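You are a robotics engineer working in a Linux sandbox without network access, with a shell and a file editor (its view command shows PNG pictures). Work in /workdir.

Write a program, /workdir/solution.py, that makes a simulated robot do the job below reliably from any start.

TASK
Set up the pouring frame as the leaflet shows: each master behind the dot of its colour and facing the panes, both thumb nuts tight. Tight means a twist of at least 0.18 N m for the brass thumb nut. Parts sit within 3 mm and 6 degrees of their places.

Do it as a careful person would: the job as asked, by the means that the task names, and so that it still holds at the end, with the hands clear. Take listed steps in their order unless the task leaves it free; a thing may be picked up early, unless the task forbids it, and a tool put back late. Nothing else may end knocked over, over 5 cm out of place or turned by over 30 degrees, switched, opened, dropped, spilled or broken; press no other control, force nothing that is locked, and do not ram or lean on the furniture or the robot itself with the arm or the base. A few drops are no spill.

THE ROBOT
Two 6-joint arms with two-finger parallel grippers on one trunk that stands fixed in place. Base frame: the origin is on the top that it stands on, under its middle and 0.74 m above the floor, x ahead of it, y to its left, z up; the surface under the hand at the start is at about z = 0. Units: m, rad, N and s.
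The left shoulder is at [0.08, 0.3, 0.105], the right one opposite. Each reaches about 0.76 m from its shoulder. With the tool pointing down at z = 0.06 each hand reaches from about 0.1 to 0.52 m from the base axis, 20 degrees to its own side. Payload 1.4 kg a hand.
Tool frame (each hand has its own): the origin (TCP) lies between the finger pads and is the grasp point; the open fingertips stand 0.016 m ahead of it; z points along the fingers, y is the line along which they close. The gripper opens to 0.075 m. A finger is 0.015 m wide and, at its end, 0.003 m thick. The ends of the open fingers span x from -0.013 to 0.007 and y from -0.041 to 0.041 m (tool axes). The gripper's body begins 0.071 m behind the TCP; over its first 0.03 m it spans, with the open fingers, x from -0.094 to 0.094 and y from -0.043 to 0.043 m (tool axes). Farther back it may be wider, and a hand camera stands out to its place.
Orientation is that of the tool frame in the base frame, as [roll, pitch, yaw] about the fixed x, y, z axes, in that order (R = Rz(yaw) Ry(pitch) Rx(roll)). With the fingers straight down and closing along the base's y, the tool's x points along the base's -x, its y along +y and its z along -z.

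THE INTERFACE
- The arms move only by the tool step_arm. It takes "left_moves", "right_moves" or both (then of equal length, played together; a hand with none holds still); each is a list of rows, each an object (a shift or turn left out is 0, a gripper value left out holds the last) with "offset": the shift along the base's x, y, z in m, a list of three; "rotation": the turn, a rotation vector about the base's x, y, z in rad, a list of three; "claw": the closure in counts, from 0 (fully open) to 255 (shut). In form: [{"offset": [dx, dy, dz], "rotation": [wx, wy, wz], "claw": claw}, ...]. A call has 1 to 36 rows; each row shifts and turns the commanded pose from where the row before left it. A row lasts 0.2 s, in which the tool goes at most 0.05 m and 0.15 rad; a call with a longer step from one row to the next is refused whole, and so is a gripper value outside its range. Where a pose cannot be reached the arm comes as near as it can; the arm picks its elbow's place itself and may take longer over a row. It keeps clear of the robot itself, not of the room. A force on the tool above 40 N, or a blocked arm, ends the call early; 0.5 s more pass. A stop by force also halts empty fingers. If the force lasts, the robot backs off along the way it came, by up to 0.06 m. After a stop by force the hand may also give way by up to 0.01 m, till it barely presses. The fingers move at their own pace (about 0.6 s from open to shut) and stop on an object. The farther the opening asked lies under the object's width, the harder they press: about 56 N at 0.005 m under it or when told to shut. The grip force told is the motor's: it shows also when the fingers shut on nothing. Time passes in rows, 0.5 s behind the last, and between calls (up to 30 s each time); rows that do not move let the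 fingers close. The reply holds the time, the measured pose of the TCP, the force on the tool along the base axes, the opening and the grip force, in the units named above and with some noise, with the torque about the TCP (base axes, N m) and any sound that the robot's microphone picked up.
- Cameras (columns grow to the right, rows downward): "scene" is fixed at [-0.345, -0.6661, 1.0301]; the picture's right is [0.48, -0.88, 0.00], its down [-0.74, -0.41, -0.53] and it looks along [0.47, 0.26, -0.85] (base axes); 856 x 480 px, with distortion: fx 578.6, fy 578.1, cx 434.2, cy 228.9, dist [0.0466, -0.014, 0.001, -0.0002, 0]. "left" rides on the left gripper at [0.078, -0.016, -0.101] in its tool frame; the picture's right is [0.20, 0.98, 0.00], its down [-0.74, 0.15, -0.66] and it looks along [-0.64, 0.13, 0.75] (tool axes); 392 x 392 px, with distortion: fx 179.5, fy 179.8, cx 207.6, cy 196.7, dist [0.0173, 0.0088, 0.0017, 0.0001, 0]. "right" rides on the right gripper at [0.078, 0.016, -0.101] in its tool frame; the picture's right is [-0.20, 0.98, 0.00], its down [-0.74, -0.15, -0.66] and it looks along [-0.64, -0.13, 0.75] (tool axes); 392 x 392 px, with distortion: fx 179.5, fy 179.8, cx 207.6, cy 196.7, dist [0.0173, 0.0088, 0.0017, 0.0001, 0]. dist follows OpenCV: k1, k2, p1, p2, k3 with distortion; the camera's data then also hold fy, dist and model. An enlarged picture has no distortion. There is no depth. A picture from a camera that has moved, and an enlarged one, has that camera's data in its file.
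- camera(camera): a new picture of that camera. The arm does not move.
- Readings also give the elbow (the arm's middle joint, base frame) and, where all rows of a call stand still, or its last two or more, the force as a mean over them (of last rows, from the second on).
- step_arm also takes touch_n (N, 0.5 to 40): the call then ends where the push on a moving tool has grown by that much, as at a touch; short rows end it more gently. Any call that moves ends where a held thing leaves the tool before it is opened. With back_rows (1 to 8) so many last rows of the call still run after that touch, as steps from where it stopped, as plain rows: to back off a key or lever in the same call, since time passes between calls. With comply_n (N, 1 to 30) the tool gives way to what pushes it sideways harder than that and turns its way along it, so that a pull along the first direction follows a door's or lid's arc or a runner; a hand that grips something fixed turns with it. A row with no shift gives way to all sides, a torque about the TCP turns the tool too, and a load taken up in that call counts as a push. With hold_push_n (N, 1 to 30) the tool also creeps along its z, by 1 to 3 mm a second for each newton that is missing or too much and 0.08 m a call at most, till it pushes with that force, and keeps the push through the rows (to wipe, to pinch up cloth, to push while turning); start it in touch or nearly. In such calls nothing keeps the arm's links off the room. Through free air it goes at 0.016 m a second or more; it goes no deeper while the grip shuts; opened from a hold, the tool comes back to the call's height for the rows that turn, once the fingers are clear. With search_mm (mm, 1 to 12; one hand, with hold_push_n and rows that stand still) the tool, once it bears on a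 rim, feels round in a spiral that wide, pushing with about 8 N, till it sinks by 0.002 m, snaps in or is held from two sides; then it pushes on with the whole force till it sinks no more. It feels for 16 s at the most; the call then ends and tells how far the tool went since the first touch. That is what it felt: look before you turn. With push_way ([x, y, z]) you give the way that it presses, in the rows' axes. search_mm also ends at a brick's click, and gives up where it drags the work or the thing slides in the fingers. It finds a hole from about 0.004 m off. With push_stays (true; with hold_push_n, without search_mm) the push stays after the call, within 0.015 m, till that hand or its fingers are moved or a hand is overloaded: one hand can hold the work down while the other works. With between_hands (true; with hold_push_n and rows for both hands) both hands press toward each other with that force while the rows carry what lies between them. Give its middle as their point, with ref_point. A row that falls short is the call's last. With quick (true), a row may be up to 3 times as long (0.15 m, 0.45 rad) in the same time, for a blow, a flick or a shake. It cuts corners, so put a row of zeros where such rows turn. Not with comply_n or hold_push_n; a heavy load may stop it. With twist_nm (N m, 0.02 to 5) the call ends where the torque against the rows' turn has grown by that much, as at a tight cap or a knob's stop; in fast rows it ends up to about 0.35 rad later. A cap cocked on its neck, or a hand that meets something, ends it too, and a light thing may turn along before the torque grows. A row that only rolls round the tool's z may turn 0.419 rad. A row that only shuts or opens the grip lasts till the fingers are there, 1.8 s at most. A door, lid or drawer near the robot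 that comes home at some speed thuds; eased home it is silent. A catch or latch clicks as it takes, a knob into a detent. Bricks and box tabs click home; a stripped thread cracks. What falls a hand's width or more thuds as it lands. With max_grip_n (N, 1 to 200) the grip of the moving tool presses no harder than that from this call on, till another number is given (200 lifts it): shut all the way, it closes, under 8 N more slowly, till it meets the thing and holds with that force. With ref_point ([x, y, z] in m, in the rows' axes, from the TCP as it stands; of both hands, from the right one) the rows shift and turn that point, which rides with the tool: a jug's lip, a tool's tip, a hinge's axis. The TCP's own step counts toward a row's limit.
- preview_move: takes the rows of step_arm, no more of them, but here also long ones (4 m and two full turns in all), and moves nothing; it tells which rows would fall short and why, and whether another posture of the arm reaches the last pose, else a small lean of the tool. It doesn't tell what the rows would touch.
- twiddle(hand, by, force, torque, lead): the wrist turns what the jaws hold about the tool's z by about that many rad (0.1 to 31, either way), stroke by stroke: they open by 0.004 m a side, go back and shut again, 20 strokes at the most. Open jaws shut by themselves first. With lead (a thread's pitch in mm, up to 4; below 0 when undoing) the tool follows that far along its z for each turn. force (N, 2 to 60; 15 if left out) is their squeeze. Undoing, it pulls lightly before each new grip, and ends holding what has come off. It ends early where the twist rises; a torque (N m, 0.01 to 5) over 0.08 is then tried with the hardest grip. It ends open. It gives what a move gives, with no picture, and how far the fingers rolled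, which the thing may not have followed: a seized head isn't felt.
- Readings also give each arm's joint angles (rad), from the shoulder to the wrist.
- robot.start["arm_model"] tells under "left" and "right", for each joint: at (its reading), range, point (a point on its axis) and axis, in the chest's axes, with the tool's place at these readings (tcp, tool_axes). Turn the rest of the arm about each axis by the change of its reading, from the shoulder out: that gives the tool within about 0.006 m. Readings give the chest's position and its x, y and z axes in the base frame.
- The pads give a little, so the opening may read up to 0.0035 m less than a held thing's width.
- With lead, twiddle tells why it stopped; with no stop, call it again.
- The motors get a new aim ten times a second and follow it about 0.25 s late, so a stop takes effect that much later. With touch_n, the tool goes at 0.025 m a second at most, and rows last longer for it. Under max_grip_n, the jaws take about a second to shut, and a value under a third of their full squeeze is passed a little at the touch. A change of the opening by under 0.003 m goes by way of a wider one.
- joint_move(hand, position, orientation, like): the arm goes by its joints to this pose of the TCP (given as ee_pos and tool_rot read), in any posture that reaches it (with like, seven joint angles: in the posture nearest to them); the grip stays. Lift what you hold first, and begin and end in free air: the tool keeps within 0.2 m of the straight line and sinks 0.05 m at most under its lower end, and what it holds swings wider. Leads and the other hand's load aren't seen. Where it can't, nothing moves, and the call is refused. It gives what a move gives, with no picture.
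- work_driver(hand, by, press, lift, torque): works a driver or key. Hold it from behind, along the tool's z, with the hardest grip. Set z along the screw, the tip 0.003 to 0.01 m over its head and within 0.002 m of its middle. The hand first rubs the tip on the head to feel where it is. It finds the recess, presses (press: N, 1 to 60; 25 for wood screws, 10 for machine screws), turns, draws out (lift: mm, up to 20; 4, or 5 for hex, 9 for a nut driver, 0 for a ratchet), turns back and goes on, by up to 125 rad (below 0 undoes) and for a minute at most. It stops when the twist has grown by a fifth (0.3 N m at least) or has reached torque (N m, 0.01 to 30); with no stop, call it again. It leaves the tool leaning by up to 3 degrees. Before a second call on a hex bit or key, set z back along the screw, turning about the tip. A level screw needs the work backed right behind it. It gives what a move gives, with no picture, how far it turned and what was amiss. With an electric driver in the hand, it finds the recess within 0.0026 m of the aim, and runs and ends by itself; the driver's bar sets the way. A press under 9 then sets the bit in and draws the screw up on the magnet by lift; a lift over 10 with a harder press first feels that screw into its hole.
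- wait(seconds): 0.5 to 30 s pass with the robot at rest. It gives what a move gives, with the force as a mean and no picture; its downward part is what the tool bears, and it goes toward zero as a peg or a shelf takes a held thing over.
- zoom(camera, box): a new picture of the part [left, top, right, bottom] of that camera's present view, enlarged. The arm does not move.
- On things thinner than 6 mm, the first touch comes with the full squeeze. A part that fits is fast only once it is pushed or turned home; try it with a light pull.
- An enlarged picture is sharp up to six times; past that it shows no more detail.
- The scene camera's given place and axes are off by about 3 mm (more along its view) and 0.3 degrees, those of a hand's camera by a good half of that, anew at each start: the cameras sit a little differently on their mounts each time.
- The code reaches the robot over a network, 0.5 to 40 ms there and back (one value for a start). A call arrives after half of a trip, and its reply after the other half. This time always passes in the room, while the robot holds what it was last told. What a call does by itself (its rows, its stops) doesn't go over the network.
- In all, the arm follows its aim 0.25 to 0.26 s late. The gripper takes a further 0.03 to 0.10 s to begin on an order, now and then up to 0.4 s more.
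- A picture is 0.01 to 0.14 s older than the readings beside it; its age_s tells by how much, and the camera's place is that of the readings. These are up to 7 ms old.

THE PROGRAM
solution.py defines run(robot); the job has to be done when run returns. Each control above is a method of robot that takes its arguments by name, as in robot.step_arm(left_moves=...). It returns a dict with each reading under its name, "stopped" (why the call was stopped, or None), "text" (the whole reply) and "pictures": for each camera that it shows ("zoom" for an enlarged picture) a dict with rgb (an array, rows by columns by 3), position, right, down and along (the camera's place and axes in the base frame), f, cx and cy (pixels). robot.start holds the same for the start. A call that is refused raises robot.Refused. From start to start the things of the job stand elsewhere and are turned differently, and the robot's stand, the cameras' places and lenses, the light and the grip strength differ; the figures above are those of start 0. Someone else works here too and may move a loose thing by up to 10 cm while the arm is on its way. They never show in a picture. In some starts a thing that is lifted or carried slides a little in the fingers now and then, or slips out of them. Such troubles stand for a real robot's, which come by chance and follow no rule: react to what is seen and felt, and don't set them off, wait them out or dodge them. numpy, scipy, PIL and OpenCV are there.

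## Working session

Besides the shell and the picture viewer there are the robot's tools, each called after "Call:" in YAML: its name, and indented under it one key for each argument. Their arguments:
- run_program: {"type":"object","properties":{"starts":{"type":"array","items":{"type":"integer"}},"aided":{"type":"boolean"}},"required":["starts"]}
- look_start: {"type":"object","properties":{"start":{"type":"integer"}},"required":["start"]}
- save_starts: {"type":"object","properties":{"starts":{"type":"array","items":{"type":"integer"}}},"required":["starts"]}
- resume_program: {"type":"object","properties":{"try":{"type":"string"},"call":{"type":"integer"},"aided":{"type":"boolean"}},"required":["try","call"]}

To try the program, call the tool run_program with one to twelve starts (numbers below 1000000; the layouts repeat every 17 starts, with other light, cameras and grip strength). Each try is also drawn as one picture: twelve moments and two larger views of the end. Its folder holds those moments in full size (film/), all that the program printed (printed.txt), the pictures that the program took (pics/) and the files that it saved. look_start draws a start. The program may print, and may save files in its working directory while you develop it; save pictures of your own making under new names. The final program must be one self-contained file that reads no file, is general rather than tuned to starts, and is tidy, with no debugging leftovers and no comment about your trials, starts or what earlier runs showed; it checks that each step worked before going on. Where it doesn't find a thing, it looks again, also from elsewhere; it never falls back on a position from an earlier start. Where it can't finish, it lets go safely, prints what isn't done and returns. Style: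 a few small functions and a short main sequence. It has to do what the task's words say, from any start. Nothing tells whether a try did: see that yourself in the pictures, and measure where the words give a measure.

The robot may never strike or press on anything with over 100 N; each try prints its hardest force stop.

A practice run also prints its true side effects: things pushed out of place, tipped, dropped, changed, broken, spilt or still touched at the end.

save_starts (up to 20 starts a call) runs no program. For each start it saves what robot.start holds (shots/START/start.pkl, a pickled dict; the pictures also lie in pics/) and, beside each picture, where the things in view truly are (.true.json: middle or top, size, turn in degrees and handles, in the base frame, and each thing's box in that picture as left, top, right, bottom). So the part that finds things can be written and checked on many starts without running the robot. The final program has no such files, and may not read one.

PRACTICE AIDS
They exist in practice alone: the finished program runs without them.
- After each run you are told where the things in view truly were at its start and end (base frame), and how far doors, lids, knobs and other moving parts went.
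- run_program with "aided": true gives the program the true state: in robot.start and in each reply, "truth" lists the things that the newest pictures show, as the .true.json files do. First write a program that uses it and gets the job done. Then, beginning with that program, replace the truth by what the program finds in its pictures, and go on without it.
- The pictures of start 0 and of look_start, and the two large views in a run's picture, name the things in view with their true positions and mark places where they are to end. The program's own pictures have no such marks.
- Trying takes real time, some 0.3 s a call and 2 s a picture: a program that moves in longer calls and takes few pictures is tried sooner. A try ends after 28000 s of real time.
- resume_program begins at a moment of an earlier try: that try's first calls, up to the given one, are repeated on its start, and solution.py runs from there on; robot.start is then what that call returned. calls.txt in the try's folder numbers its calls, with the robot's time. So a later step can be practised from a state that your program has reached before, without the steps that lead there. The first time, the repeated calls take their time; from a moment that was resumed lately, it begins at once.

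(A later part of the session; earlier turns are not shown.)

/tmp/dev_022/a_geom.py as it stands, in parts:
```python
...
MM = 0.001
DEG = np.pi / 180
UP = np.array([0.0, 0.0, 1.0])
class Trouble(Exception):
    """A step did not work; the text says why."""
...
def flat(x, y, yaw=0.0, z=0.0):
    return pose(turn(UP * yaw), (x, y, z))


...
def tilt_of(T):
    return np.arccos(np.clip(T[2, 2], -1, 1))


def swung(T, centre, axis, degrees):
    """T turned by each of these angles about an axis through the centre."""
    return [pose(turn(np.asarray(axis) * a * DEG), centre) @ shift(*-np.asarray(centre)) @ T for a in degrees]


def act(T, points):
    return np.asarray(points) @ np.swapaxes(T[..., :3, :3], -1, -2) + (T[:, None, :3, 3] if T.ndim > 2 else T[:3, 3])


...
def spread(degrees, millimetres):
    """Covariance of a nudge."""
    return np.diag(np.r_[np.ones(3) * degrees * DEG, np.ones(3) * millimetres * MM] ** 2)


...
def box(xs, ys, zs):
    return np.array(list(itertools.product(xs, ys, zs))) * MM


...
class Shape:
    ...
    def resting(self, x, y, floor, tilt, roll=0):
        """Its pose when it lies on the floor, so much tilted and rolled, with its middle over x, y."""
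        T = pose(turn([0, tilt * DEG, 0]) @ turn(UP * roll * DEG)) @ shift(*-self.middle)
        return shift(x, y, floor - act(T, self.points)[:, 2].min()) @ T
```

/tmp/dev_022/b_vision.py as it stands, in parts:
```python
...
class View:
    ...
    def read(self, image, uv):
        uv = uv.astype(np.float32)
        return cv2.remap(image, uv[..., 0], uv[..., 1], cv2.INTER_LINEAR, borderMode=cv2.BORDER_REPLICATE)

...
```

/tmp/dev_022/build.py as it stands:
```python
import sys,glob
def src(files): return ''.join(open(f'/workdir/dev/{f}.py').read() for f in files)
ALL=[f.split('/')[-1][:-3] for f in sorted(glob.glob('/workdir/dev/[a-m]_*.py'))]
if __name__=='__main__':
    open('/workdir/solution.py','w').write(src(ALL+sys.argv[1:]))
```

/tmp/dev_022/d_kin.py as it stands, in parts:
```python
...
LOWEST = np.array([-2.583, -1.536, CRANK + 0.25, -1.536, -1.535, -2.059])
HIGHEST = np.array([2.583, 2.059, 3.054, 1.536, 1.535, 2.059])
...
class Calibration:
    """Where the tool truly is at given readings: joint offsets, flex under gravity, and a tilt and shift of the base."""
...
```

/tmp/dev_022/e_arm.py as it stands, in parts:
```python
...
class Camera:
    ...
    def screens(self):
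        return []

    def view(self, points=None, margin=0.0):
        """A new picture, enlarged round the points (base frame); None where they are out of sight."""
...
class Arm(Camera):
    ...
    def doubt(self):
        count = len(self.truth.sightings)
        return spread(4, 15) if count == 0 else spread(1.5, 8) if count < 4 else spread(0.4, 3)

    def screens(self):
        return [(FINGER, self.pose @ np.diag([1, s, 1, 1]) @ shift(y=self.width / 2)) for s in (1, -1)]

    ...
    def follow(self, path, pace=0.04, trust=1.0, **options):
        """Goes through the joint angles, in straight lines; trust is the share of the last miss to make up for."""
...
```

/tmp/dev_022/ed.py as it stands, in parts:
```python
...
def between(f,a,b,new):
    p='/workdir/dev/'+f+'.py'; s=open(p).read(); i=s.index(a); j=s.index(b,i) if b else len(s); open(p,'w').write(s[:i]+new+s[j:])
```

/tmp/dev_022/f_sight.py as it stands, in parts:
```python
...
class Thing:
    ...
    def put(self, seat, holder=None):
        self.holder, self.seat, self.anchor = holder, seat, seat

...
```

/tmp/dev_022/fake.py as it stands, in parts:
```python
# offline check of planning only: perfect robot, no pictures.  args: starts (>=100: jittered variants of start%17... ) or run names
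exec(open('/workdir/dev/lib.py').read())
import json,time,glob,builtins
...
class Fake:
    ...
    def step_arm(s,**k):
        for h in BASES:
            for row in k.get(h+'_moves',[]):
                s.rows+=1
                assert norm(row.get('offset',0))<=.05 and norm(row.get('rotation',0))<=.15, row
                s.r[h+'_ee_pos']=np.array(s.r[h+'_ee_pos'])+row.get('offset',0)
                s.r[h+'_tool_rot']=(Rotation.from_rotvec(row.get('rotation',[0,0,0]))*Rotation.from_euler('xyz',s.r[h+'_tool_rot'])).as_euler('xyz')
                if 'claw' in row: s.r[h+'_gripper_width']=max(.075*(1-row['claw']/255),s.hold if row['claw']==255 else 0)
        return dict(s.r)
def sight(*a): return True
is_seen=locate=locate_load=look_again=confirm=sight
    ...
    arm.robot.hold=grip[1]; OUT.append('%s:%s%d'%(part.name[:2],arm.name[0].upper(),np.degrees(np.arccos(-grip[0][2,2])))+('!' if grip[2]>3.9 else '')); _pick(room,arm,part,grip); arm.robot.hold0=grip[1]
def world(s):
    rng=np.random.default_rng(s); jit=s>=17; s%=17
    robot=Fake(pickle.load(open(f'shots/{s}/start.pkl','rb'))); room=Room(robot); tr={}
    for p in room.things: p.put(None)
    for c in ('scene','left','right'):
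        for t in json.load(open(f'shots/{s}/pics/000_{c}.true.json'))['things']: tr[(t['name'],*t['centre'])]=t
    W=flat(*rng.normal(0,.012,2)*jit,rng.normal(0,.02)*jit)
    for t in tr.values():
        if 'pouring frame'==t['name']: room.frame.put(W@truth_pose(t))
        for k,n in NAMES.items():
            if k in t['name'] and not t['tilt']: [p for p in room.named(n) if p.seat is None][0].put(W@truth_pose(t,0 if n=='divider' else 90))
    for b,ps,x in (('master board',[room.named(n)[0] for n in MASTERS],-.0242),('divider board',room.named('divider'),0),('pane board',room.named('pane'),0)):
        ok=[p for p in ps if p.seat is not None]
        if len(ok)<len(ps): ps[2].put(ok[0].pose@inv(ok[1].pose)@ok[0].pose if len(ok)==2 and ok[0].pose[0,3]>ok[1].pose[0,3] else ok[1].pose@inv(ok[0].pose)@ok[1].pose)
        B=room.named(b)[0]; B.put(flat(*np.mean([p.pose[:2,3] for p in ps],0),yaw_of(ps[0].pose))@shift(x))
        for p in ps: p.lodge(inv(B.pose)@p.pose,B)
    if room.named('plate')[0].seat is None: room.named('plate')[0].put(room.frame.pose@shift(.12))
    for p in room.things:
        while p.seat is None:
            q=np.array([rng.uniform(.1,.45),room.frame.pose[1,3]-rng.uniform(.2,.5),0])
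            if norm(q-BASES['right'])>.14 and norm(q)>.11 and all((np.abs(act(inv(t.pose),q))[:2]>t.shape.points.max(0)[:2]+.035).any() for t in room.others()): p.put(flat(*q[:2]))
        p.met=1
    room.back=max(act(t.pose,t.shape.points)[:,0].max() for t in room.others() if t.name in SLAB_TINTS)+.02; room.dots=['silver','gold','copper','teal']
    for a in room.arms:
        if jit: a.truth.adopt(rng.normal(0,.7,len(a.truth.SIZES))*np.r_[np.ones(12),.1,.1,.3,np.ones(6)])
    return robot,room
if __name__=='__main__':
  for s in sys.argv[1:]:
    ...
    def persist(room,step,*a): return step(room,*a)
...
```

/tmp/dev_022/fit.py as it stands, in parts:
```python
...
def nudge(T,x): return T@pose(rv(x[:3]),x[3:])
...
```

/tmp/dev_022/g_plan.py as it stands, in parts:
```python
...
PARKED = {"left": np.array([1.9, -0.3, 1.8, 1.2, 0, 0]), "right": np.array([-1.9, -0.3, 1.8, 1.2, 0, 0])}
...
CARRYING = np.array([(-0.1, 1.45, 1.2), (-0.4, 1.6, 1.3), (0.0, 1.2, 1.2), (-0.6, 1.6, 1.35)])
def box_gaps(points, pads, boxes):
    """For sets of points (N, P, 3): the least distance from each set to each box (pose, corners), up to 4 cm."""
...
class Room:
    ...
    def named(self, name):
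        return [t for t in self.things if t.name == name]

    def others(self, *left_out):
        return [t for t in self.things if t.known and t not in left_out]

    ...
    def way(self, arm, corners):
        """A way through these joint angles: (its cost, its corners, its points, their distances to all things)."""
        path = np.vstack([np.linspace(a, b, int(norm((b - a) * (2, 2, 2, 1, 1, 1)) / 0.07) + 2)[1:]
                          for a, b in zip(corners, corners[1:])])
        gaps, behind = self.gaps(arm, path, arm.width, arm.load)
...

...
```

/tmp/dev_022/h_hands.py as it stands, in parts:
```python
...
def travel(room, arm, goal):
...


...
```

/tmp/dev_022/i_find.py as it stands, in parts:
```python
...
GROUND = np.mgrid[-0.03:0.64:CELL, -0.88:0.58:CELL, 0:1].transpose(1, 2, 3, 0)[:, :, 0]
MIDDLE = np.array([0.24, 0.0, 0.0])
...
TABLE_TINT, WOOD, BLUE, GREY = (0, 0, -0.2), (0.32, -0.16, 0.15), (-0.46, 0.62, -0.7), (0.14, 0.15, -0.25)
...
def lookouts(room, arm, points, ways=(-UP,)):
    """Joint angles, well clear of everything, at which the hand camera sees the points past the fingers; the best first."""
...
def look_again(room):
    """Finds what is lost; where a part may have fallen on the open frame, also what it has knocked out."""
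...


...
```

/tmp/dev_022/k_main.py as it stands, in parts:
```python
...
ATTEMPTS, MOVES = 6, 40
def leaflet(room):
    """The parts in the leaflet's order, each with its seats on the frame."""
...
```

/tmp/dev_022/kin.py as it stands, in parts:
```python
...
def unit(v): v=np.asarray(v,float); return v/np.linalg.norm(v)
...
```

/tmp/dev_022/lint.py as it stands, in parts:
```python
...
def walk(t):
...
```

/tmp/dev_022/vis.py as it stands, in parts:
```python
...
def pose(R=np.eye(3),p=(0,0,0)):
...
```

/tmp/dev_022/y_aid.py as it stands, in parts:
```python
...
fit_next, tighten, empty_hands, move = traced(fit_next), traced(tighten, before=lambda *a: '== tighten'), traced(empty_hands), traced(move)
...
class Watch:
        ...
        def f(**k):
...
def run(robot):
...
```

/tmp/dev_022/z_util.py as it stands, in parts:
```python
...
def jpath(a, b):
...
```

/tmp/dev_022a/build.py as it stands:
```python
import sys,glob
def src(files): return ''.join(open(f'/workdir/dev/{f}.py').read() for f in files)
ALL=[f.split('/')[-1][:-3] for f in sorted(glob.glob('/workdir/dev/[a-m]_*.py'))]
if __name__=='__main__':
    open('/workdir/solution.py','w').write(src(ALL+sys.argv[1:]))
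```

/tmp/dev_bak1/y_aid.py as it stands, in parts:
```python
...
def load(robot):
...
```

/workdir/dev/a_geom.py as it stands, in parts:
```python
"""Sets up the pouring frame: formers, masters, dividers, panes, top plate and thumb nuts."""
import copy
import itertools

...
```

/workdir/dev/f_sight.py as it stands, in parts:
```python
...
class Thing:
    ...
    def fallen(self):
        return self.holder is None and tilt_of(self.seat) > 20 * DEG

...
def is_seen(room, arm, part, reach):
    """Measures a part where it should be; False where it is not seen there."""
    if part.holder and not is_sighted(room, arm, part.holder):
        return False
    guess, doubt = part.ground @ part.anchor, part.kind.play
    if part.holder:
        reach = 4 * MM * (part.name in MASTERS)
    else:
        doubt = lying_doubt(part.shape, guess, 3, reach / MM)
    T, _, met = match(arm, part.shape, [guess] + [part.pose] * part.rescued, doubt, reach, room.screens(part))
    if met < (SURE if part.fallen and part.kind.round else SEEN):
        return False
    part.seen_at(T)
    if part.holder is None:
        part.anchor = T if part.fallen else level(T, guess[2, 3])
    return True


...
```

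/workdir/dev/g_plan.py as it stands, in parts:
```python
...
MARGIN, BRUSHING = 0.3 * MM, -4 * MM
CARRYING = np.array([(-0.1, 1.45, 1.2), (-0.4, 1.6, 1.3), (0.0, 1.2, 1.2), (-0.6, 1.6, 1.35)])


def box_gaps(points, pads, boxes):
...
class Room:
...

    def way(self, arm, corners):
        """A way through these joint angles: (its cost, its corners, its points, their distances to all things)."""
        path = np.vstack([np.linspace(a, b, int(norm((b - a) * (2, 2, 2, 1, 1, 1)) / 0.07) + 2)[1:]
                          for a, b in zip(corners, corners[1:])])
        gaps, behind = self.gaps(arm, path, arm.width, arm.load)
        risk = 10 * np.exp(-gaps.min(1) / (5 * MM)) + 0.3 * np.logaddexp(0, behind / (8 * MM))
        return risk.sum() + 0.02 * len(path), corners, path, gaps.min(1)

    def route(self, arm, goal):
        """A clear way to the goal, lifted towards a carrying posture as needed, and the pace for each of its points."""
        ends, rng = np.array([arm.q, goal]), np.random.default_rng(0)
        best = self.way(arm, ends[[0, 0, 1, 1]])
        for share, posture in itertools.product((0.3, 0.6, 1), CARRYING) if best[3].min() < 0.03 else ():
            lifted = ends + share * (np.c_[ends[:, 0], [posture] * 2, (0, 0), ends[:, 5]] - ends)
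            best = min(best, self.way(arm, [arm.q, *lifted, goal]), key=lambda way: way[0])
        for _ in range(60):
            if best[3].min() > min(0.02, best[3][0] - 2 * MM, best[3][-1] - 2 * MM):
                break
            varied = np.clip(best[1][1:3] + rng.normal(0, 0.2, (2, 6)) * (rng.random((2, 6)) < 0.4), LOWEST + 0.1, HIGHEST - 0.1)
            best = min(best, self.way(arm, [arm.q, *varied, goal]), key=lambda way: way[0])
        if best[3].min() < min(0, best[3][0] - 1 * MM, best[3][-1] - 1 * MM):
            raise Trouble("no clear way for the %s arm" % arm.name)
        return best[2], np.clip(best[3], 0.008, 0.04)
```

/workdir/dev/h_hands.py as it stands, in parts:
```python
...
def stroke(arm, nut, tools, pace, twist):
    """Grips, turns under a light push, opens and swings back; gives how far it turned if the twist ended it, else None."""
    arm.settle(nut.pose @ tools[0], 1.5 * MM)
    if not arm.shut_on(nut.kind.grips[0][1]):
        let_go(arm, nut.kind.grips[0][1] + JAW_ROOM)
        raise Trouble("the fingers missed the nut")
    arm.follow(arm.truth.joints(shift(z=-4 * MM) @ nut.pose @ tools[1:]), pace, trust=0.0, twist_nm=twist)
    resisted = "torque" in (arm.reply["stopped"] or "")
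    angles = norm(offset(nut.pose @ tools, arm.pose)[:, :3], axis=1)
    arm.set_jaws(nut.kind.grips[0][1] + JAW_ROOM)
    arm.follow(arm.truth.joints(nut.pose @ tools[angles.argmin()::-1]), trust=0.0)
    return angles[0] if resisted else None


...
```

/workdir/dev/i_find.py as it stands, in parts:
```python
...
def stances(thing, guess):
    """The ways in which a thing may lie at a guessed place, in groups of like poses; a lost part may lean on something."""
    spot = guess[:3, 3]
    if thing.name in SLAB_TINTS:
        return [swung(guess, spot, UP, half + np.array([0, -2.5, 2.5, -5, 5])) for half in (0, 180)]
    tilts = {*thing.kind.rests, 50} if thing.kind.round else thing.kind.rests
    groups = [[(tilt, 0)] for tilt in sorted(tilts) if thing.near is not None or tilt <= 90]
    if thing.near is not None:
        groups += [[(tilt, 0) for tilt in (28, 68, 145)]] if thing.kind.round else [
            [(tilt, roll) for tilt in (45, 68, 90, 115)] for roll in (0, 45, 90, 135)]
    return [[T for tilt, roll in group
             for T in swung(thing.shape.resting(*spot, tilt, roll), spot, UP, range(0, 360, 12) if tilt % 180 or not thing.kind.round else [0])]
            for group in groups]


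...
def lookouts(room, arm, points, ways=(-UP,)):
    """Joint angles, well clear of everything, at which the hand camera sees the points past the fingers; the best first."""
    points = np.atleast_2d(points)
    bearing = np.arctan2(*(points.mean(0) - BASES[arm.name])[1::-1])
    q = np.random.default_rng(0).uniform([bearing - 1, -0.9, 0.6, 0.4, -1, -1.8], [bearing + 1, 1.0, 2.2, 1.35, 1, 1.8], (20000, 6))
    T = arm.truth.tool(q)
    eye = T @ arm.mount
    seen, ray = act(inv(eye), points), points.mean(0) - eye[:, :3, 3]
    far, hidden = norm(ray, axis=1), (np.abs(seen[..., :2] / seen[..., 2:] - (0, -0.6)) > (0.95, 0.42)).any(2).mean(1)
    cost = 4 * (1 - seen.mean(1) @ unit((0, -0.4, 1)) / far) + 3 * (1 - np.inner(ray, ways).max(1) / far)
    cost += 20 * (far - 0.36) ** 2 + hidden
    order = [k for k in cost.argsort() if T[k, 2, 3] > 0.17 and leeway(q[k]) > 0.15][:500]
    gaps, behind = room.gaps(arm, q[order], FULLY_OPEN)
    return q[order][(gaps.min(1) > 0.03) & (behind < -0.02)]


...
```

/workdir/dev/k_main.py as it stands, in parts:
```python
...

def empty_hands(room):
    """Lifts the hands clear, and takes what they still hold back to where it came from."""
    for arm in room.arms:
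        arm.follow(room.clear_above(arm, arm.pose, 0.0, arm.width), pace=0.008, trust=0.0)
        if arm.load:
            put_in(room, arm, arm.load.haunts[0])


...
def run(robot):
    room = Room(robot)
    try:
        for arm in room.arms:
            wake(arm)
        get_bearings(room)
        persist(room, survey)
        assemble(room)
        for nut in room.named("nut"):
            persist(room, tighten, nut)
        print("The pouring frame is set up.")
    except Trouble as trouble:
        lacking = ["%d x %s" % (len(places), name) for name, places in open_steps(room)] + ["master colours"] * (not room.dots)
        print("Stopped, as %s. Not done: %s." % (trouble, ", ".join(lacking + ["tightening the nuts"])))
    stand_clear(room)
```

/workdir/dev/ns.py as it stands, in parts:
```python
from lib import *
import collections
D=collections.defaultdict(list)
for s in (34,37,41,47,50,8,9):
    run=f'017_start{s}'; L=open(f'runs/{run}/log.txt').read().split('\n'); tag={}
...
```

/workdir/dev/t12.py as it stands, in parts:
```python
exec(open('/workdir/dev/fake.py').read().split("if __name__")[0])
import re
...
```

```bash
cd /workdir; cat > /tmp/e.py <<'EOF'
import sys; sys.path.insert(0,'/workdir/dev'); from ed import *
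sub('f_sight','''    T, _, met = match(arm, part.shape, [guess] + [part.pose] * part.rescued, doubt, reach, room.screens(part))
''','''    T, _, met = match(arm, part.shape, [guess, part.pose] if part.rescued else [guess], doubt, reach, room.screens(part))
''')
sub('f_sight','return self.holder is None and tilt_of(self.seat) > 20 * DEG','return self.holder is None and bool(tilt_of(self.seat) > 20 * DEG)')
between('g_plan','    def way(self','','''    def way(self, arm, corners):
        """A way through these joint angles; it is blocked where it goes into something deeper than its ends do."""
        path = np.vstack([corners[0]] + [np.linspace(a, b, int(norm((b - a) * (2, 2, 2, 1, 1, 1)) / 0.07) + 2)[1:]
                                         for a, b in zip(corners, corners[1:])])
        gaps, behind = self.gaps(arm, path, arm.width, arm.load)
        gaps, ends = gaps.min(1), gaps[[0, -1]].min()
        risk = 10 * np.exp(-gaps / (5 * MM)) + 0.3 * np.logaddexp(0, behind / (8 * MM)) + 0.02
        return Way(gaps.min() < min(0, ends - 1 * MM), risk.sum(), gaps.min() > min(0.02, ends - 2 * MM), corners, path, gaps)

    def route(self, arm, goal):
        """A clear way to the goal, lifted towards a carrying posture as needed, and the pace for each of its points."""
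        ends, rng = np.array([arm.q, goal]), np.random.default_rng(0)
        best = self.way(arm, ends[[0, 0, 1, 1]])
        for share, posture in itertools.product((0.3, 0.6, 1), CARRYING) if best.gaps.min() < 0.03 else ():
            lifted = ends + share * (np.c_[ends[:, 0], [posture] * 2, (0, 0), ends[:, 5]] - ends)
            best = min(best, self.way(arm, [arm.q, *lifted, goal]), key=lambda way: (way.blocked, way.cost))
        for _ in itertools.takewhile(lambda _: best.blocked or not best.roomy, range(60)):
            varied = np.clip(best.corners[1:3] + rng.normal(0, 0.2, (2, 6)) * (rng.random((2, 6)) < 0.4), LOWEST + 0.1, HIGHEST - 0.1)
            best = min(best, self.way(arm, [arm.q, *varied, goal]), key=lambda way: (way.blocked, way.cost))
        if best.blocked:
            raise Trouble("no clear way for the %s arm" % arm.name)
        return best.path[1:], np.clip(best.gaps[1:], 0.008, 0.04)
''')
sub('g_plan','''(-0.6, 1.6, 1.35)])
''','''(-0.6, 1.6, 1.35)])
Way = collections.namedtuple("Way", "blocked cost roomy corners path gaps")
''')
sub('a_geom','import copy\n','import collections\nimport copy\n')
sub('k_main','''                empty_hands(room)
                look_again(room)
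''','''                empty_hands(room)
            if attempt and room.dots:
                look_again(room)
''')
sub('k_main','''        get_bearings(room)
        persist(room, survey)
''','''        persist(room, get_bearings)
        persist(room, survey)
''')
sub('i_find','''    return q[order][(gaps.min(1) > 0.03) & (behind < -0.02)]
''','''    clear = q[order][(gaps.min(1) > 0.03) & (behind < -0.02)]
    if not len(clear):
        raise Trouble("the %s hand has no place to look from" % arm.name)
    return clear
''')
EOF
python3 /tmp/e.py; grep -n "lookouts(" dev/[a-k]_*.py | cut -c1-160
cat > dev/fuzz.py <<'EOF'
# runs the real control logic against a perfect robot and a dice-throwing matcher, to shake out Python errors
src0=open('/workdir/dev/fake.py').read()
exec(src0.split("def sight(")[0]); exec('def world'+src0.split("def world")[1].split("if __name__")[0])
import traceback,collections
PIC=None; CALLS=collections.Counter()
def zoom(s,camera,box):
    assert box[2]>box[0] and box[3]>box[1] and min(box)>=0, box
    return {'pictures':{'zoom':s.start['pictures'][camera]}}
Fake.zoom=zoom
_sa=Fake.step_arm
def step_arm(s,**k):
    r=_sa(s,**k)
    if 'twist_nm' in k and R.random()<.6: r['stopped']='torque'; 
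    for a in ROOM.arms:
        if a.load and R.random()<P/12: s.r[a.name+'_gripper_width']=r[a.name+'_gripper_width']=0.
    return r
Fake.step_arm=step_arm
def match(camera,shape,guesses,doubt,reach=0.,screens=(),views=None):
    views=views or [camera.view(act(guesses[0],shape.points),reach+4*MM)]
    assert doubt.shape==(6,6); [s.points for s,T in screens]
    g=guesses[0] if len(guesses)<9 else guesses[len(guesses)//6]
    return nudge(g,R.normal(0,1,6)*np.r_[[.0005]*3,[.0001]*3]), inv(spread(.2,.5)), np.float64(.92 if R.random()>P else R.uniform(.2,.7))
def scan(room,camera,wanted):
    for t in wanted:
        if not t.sure and R.random()<.6:
            if isinstance(t,Part):
                if not t.kind.rests: continue
                for _ in range(200):
                    p=MIDDLE+R.normal(0,.1,3)*(1,1,0); T=flat(*p[:2],R.uniform(0,7))@t.shape.resting(0,0,0,R.choice([x for x in t.kind.rests if x<110]))
                    if box_gaps(act(T,t.shape.skin)[None],np.zeros(len(t.shape.skin)),[(o.pose,c) for o in room.others(t) for c in o.shape.boxes]).min()>.015 and norm(p)>.12: break
                t.put(T)
            t.met=.9
def table_tints(view,eye): return np.zeros(view.rgb.shape,np.float32)+np.float32(TABLE_TINT)
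def from_above(*a): return np.ones(GROUND.shape[:2],np.float32)
_pick=pick
def pick(room,arm,part,grip): arm.robot.hold=grip[1]; _pick(room,arm,part,grip)
_lower=lower
def lower(*a): return _lower(*a) and R.random()>2*P
_tg=tighten
def tighten(room,nut): room.scene.robot.hold=.026; _tg(room,nut)
def wake(arm): arm.follow(jpath(arm.q,PARKED[arm.name]))
def get_bearings(room): pass
def survey(room): pass
def stroke(arm,nut,tools,pace,twist,_s=stroke): r=_s(arm,nut,tools,pace,twist); return r and .1
for n in 'check_former watch_load examine check_frame is_in_a_haunt detour bare_spots set_down height_error is_seen_from_above find tighten'.split():
    def wrap(n=n,f=globals()[n]):
        def g(*a,**k): CALLS[n]+=1; return f(*a,**k)
        return g
    globals()[n]=wrap()
Calibration.refit=lambda s: None
_Room=Room
for k in map(int,sys.argv[2:]):
    R=np.random.default_rng(k); P=float(sys.argv[1]); Room=_Room
    robot,ROOM=world([0,1,3,4,5,6,7,8,9,10,11,12,14,15,16][k%15]); Room=lambda r: ROOM
    for n,seats in list(leaflet(ROOM))[:[0,1,5,6,7][k%5]]:
        for p,seat in zip(ROOM.named(n),seats): p.put(seat,ROOM.frame)
    t=time.time(); print('--- seed',k,flush=True)
    try: run(robot)
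    except Exception: traceback.print_exc(limit=-4)
    print(dict(CALLS),'%.0fs'%(time.time()-t),flush=True)
EOF
(timeout 270 python3 dev/fuzz.py 0.06 0 3 4 2 > /tmp/f1.txt 2>&1 & timeout 270 python3 dev/fuzz.py 0.15 8 6 7 9 > /tmp/f2.txt 2>&1; wait); cut -c1-220 /tmp/f1.txt /tmp/f2.txt
```

```text
dev/i_find.py:181:def lookouts(room, arm, points, ways=(-UP,)):
dev/i_find.py:206:        travel(room, arm, lookouts(room, arm, middle, [unit((*side, -1.7))])[0])
dev/i_find.py:226:        for q in lookouts(room, arm, spot)[rank:rank + 1]:
dev/i_find.py:238:    for q in lookouts(room, arm, part.pose[:3, 3])[:80:20]:
dev/i_find.py:250:    for q in lookouts(room, other, act(part.pose, part.shape.middle) - 0.04 * UP, ways)[:12:3]:
dev/i_find.py:308:    taken = [lookouts(room, arm, corners)[0]]
dev/i_find.py:318:        choices = lookouts(room, arm, corners)[:80]
dev/i_find.py:336:    for q in lookouts(room, arm, act(thing.pose, thing.shape.boxes[0]))[:40:5]:
dev/k_main.py:35:    travel(room, arm, lookouts(room, arm, MIDDLE)[0])
--- seed 0
Trying again, as the frame is not where it was seen.
Trying again, as the divider slipped out of the fingers.
Trying again, as the pane board is not where it was seen.
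Trying again, as the pane slipped out of the fingers.
Trying again, as the plate is not where it was seen.
The pouring frame is set up.
{'watch_load': 4, 'find': 3, 'is_in_a_haunt': 3, 'is_seen_from_above': 2, 'tighten': 2, 'height_error': 2, 'set_down': 1} 86s
--- seed 3
Trying again, as the pane slipped out of the fingers.
The pouring frame is set up.
{'watch_load': 6, 'find': 3, 'is_in_a_haunt': 4, 'is_seen_from_above': 3, 'tighten': 4, 'height_error': 4, 'set_down': 2} 33s
--- seed 4
Trying again, as the frame is not where it was seen.
The pouring frame is set up.
{'watch_load': 6, 'find': 4, 'is_in_a_haunt': 4, 'is_seen_from_above': 3, 'tighten': 7, 'height_error': 6, 'set_down': 3} 22s
--- seed 2
Trying again, as the nut does not come tight on the plate.
The pouring frame is set up.
{'watch_load': 8, 'find': 4, 'is_in_a_haunt': 4, 'is_seen_from_above': 4, 'tighten': 10, 'height_error': 9, 'set_down': 4} 52s
--- seed 8
Trying again, as the frame is not where it was seen.
Trying again, as the frame is not where it was seen.
Trying again, as the frame is not where it was seen.
Trying again, as the frame is not where it was seen.
Trying again, as the pane board is not where it was seen.
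Stopped, as the pane board is not where it was seen. Not done: 2 x pane, 1 x plate, 2 x nut, tightening the nuts.
{'watch_load': 12, 'find': 4, 'set_down': 1} 82s
--- seed 6
Trying again, as the frame is not where it was seen.
Trying again, as the master board is not where it was seen.
Trying again, as the frame is not where it was seen.
Trying again, as the divider board is not where it was seen.
Trying again, as the divider slipped out of the fingers.
Trying again, as the frame is not where it was seen.
Trying again, as the frame is not where it was seen.
Trying again, as no hand can bring the nut to its place.
Trying again, as the nut slipped out of the fingers.
The pouring frame is set up.
{'watch_load': 16, 'find': 9, 'set_down': 2, 'is_in_a_haunt': 2, 'is_seen_from_above': 2, 'detour': 2, 'bare_spots': 2, 'tighten': 2, 'height_error': 2} 134s
--- seed 7
Trying again, as the divider slipped out of the fingers.
Trying again, as the frame is not where it was seen.
Trying again, as the plate is not where it was seen.
Trying again, as the nut slipped out of the fingers.
Trying again, as the frame is not where it was seen.
Trying again, as the frame is not where it was seen.
Trying again, as the frame is not where it was seen.
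Trying again, as the frame is not where it was seen.
Trying again, as the frame is not where it was seen.
The pouring frame is set up.
{'watch_load': 18, 'find': 16, 'set_down': 3, 'is_in_a_haunt': 5, 'is_seen_from_above': 5, 'detour': 3, 'bare_spots': 3, 'tighten': 9, 'height_error': 4} 48s
--- seed 9
```

```bash
cd /workdir; cat > /tmp/e.py <<'EOF'
import sys; sys.path.insert(0,'/workdir/dev'); from ed import *
sub('i_find','''    clear = q[order][(gaps.min(1) > 0.03) & (behind < -0.02)]
    if not len(clear):
        raise Trouble("the %s hand has no place to look from" % arm.name)
    return clear
''','''    return q[order][(gaps.min(1) > 0.03) & (behind < -0.02)]


def look_at(room, arm, point, ways=(-UP,)):
    for q in lookouts(room, arm, point, ways)[:1]:
        travel(room, arm, q)
''')
sub('i_find','travel(room, arm, lookouts(room, arm, middle, [unit((*side, -1.7))])[0])','look_at(room, arm, middle, [unit((*side, -1.7))])')
sub('k_main','travel(room, arm, lookouts(room, arm, MIDDLE)[0])','look_at(room, arm, MIDDLE)')
sub('fuzz',"R.random()<P/12","R.random()<(P/2 if a.load.name in ('former','gold','copper') else P/12)")
sub('fuzz',"R.random()>2*P","R.random()>3*P")
sub('fuzz',"    t=time.time(); print('--- seed'","    MOVES=4; t=time.time(); print('--- seed'")
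sub('fuzz',"if x<110]","if 0<x<110] or [0]")
EOF
python3 /tmp/e.py; (timeout 150 python3 dev/fuzz.py 0.08 5 10 0 > /tmp/f1.txt 2>&1 & timeout 150 python3 dev/fuzz.py 0.08 1 11 6 > /tmp/f2.txt 2>&1; wait); cut -c1-220 /tmp/f1.txt /tmp/f2.txt
```

```text
--- seed 5
Trying again, as the former slipped out of the fingers.
Trying again, as the former slipped out of the fingers.
Trying again, as the former slipped out of the fingers.
Trying again, as the gold slipped out of the fingers.
Stopped, as the parts do not come to stand in their places. Not done: 1 x teal, 3 x divider, 2 x pane, 1 x plate, 2 x nut, tightening the nuts.
{'is_in_a_haunt': 4, 'is_seen_from_above': 6, 'find': 1, 'examine': 1, 'check_frame': 1, 'set_down': 1} 66s
--- seed 10
Trying again, as the former slipped out of the fingers.
Stopped, as the parts do not come to stand in their places. Not done: 1 x gold, 1 x copper, 1 x teal, 3 x divider, 2 x pane, 1 x plate, 2 x nut, tightening the nuts.
{'is_in_a_haunt': 5, 'is_seen_from_above': 7, 'find': 1, 'examine': 1, 'check_frame': 1, 'set_down': 2, 'check_former': 1, 'watch_load': 1} 37s
--- seed 0
--- seed 1
Trying again, as the copper slipped out of the fingers.
Trying again, as the frame is not where it was seen.
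Trying again, as the master board is not where it was seen.
Stopped, as the parts do not come to stand in their places. Not done: 2 x divider, 2 x pane, 1 x plate, 2 x nut, tightening the nuts.
{'is_in_a_haunt': 1, 'is_seen_from_above': 1, 'find': 1, 'check_former': 1, 'watch_load': 1, 'set_down': 1} 31s
--- seed 11
Trying again, as the master board is not where it was seen.
Trying again, as the gold slipped out of the fingers.
Trying again, as the copper slipped out of the fingers.
Trying again, as the copper slipped out of the fingers.
Stopped, as the parts do not come to stand in their places. Not done: 1 x divider, 2 x pane, 1 x plate, 2 x nut, tightening the nuts.
{'is_in_a_haunt': 4, 'is_seen_from_above': 4, 'find': 2, 'check_former': 2, 'watch_load': 2, 'set_down': 2} 37s
--- seed 6
```

```bash
cd /workdir; cat > /tmp/e.py <<'EOF'
import sys; sys.path.insert(0,'/workdir/dev'); from ed import *
sub('i_find','''        return [swung(guess, spot, UP, half + np.array([0, -2.5, 2.5, -5, 5])) for half in (0, 180)]
''','''        halves = [swung(guess, spot, UP, half + np.array([0, -2.5, 2.5, -5, 5])) for half in (0, 180)]
        return [half for half in halves if thing.near is None or not thing.known or half[0][:3, 0] @ thing.pose[:3, 0] >= 0]
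''')
EOF
python3 /tmp/e.py; python3 dev/build.py && python3 dev/lint.py; python3 dev/build.py z_util y_aid y_drop; timeout 100 python3 dev/t10.py 2>&1 | tail -5; cat dev/t10.py | head -20; grep -n "numpy.bool\|\] \* " dev/[a-k]_*.py | cut -c1-170
```

```text
1824 lines; longest 144
src_=open('/workdir/dev/fake.py').read()
exec(src_.split("def sight(*a)")[0]); exec(src_[src_.index('def world'):src_.index('if __name__')])
def zoom(s,camera,box):
    p=dict(s.start['pictures'][camera]); return {'pictures':{'zoom':p}}
Fake.zoom=zoom
robot,room=world(0)
for a in room.arms: a.follow(jpath(a.q,PARKED[a.name]))
print(room.frame.pose[:3,3])
for n in ('former','silver','divider','nut'):
    p=room.named(n)[0]; T=p.pose; p.lose(); t=time.time()
    scan(room,room.scene,[p]); print(n,p.met,time.time()-t)
    recognise(room,room.scene,flat(*T[:2,3]),[p]); print(n,p.met,time.time()-t)
    p.put(p.shape.resting(.3,-.1,0,90)); examine(room,p); print(p.met,time.time()-t); p.put(T); p.met=1
room.named('former')[1].put(shift(0,.025,.009),room.frame); p=room.named('gold')[0]; p.put(room.frame.pose); p.lose(); SURVEY=SURVEY[:1]; look_again(room)
a=room.arms[1]; a.load=room.named('pane')[0]; a.load.put(inv(a.load.kind.grips[50][0]),a); sight=lambda *a:0; is_sighted=lambda *a:1; watch_load(room,a,room.frame); print('ok')
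print(len(lookouts(room,a,act(room.frame.pose,FRAME.boxes[0]))))
dev/a_geom.py:101:    return np.c_[np.array(corners, float), np.full(len(corners), z)] * MM
dev/a_geom.py:119:    return np.c_[np.broadcast_to(x, len(points)), points] * MM
dev/a_geom.py:145:        return E[(a != b) | (a & b & ((E[:, 6:9] * E[:, 10:13]).sum(1) < 0.5)), :6]
dev/b_vision.py:43:        points = E[k, :3] + ((t - ends[k]) / length[k])[:, None] * along
dev/b_vision.py:52:        return points, uv, d[:, ::-1] * [1, -1] / (norm(d, axis=1)[:, None] + 1e-12)
dev/b_vision.py:57:        line = uv[:, None] + t[None, :, None] * normals[:, None]
dev/b_vision.py:58:        beside = (normals[:, ::-1] * [1, -1])[:, None]
dev/b_vision.py:66:        return np.where(found, t[k[1]] + 0.25 * (before[k] - after[k]) / bend, 0), here[k] * found
dev/b_vision.py:72:    g = np.c_[directions, -(directions * Q[:, :2]).sum(1) / Q[:, 2]] * (view.f / Q[:, 2:]) @ C[:3, :3]
dev/b_vision.py:118:                matches.append((view, points, uv + along[:, None] * normals, normals, np.clip(strength / 0.03, 0, 1)))
dev/c_shapes.py:29:    lobes = [np.r_[np.c_[6.4 + 6.5 * np.sin(a), 32.3 + 6.5 * np.cos(a)], [(1.1, 18)]] * (s, 1) for s in (1, -1)]
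dev/c_shapes.py:88:    rescues += [way for a in (50, -50) for way in all_round(23, waist, (a, 0, 0), STEEP)] * (name != "teal")
dev/d_kin.py:35:    normal = np.cos(pitch)[..., None] * out - np.sin(pitch)[..., None] * up
dev/e_arm.py:102:        t = np.linspace(0, 1, int(ends[-1] * 1.25) + 2)
dev/e_arm.py:122:        self.mishaps += [self.truth.joints(T)] * (not arrived)
dev/g_plan.py:159:            lifted = ends + share * (np.c_[ends[:, 0], [posture] * 2, (0, 0), ends[:, 5]] - ends)
dev/i_find.py:329:    change = shift(BASES["left"][0]) @ inv(flat(*(left + right)[:2] / 2, np.arctan2(*(left - right)[:2] * (-1, 1))))
dev/k_main.py:64:                leading += [(costs + further, stop)] * int(np.isfinite(further))
dev/k_main.py:179:        lacking = ["%d x %s" % (len(places), name) for name, places in open_steps(room)] + ["master colours"] * (not room.dots)
```

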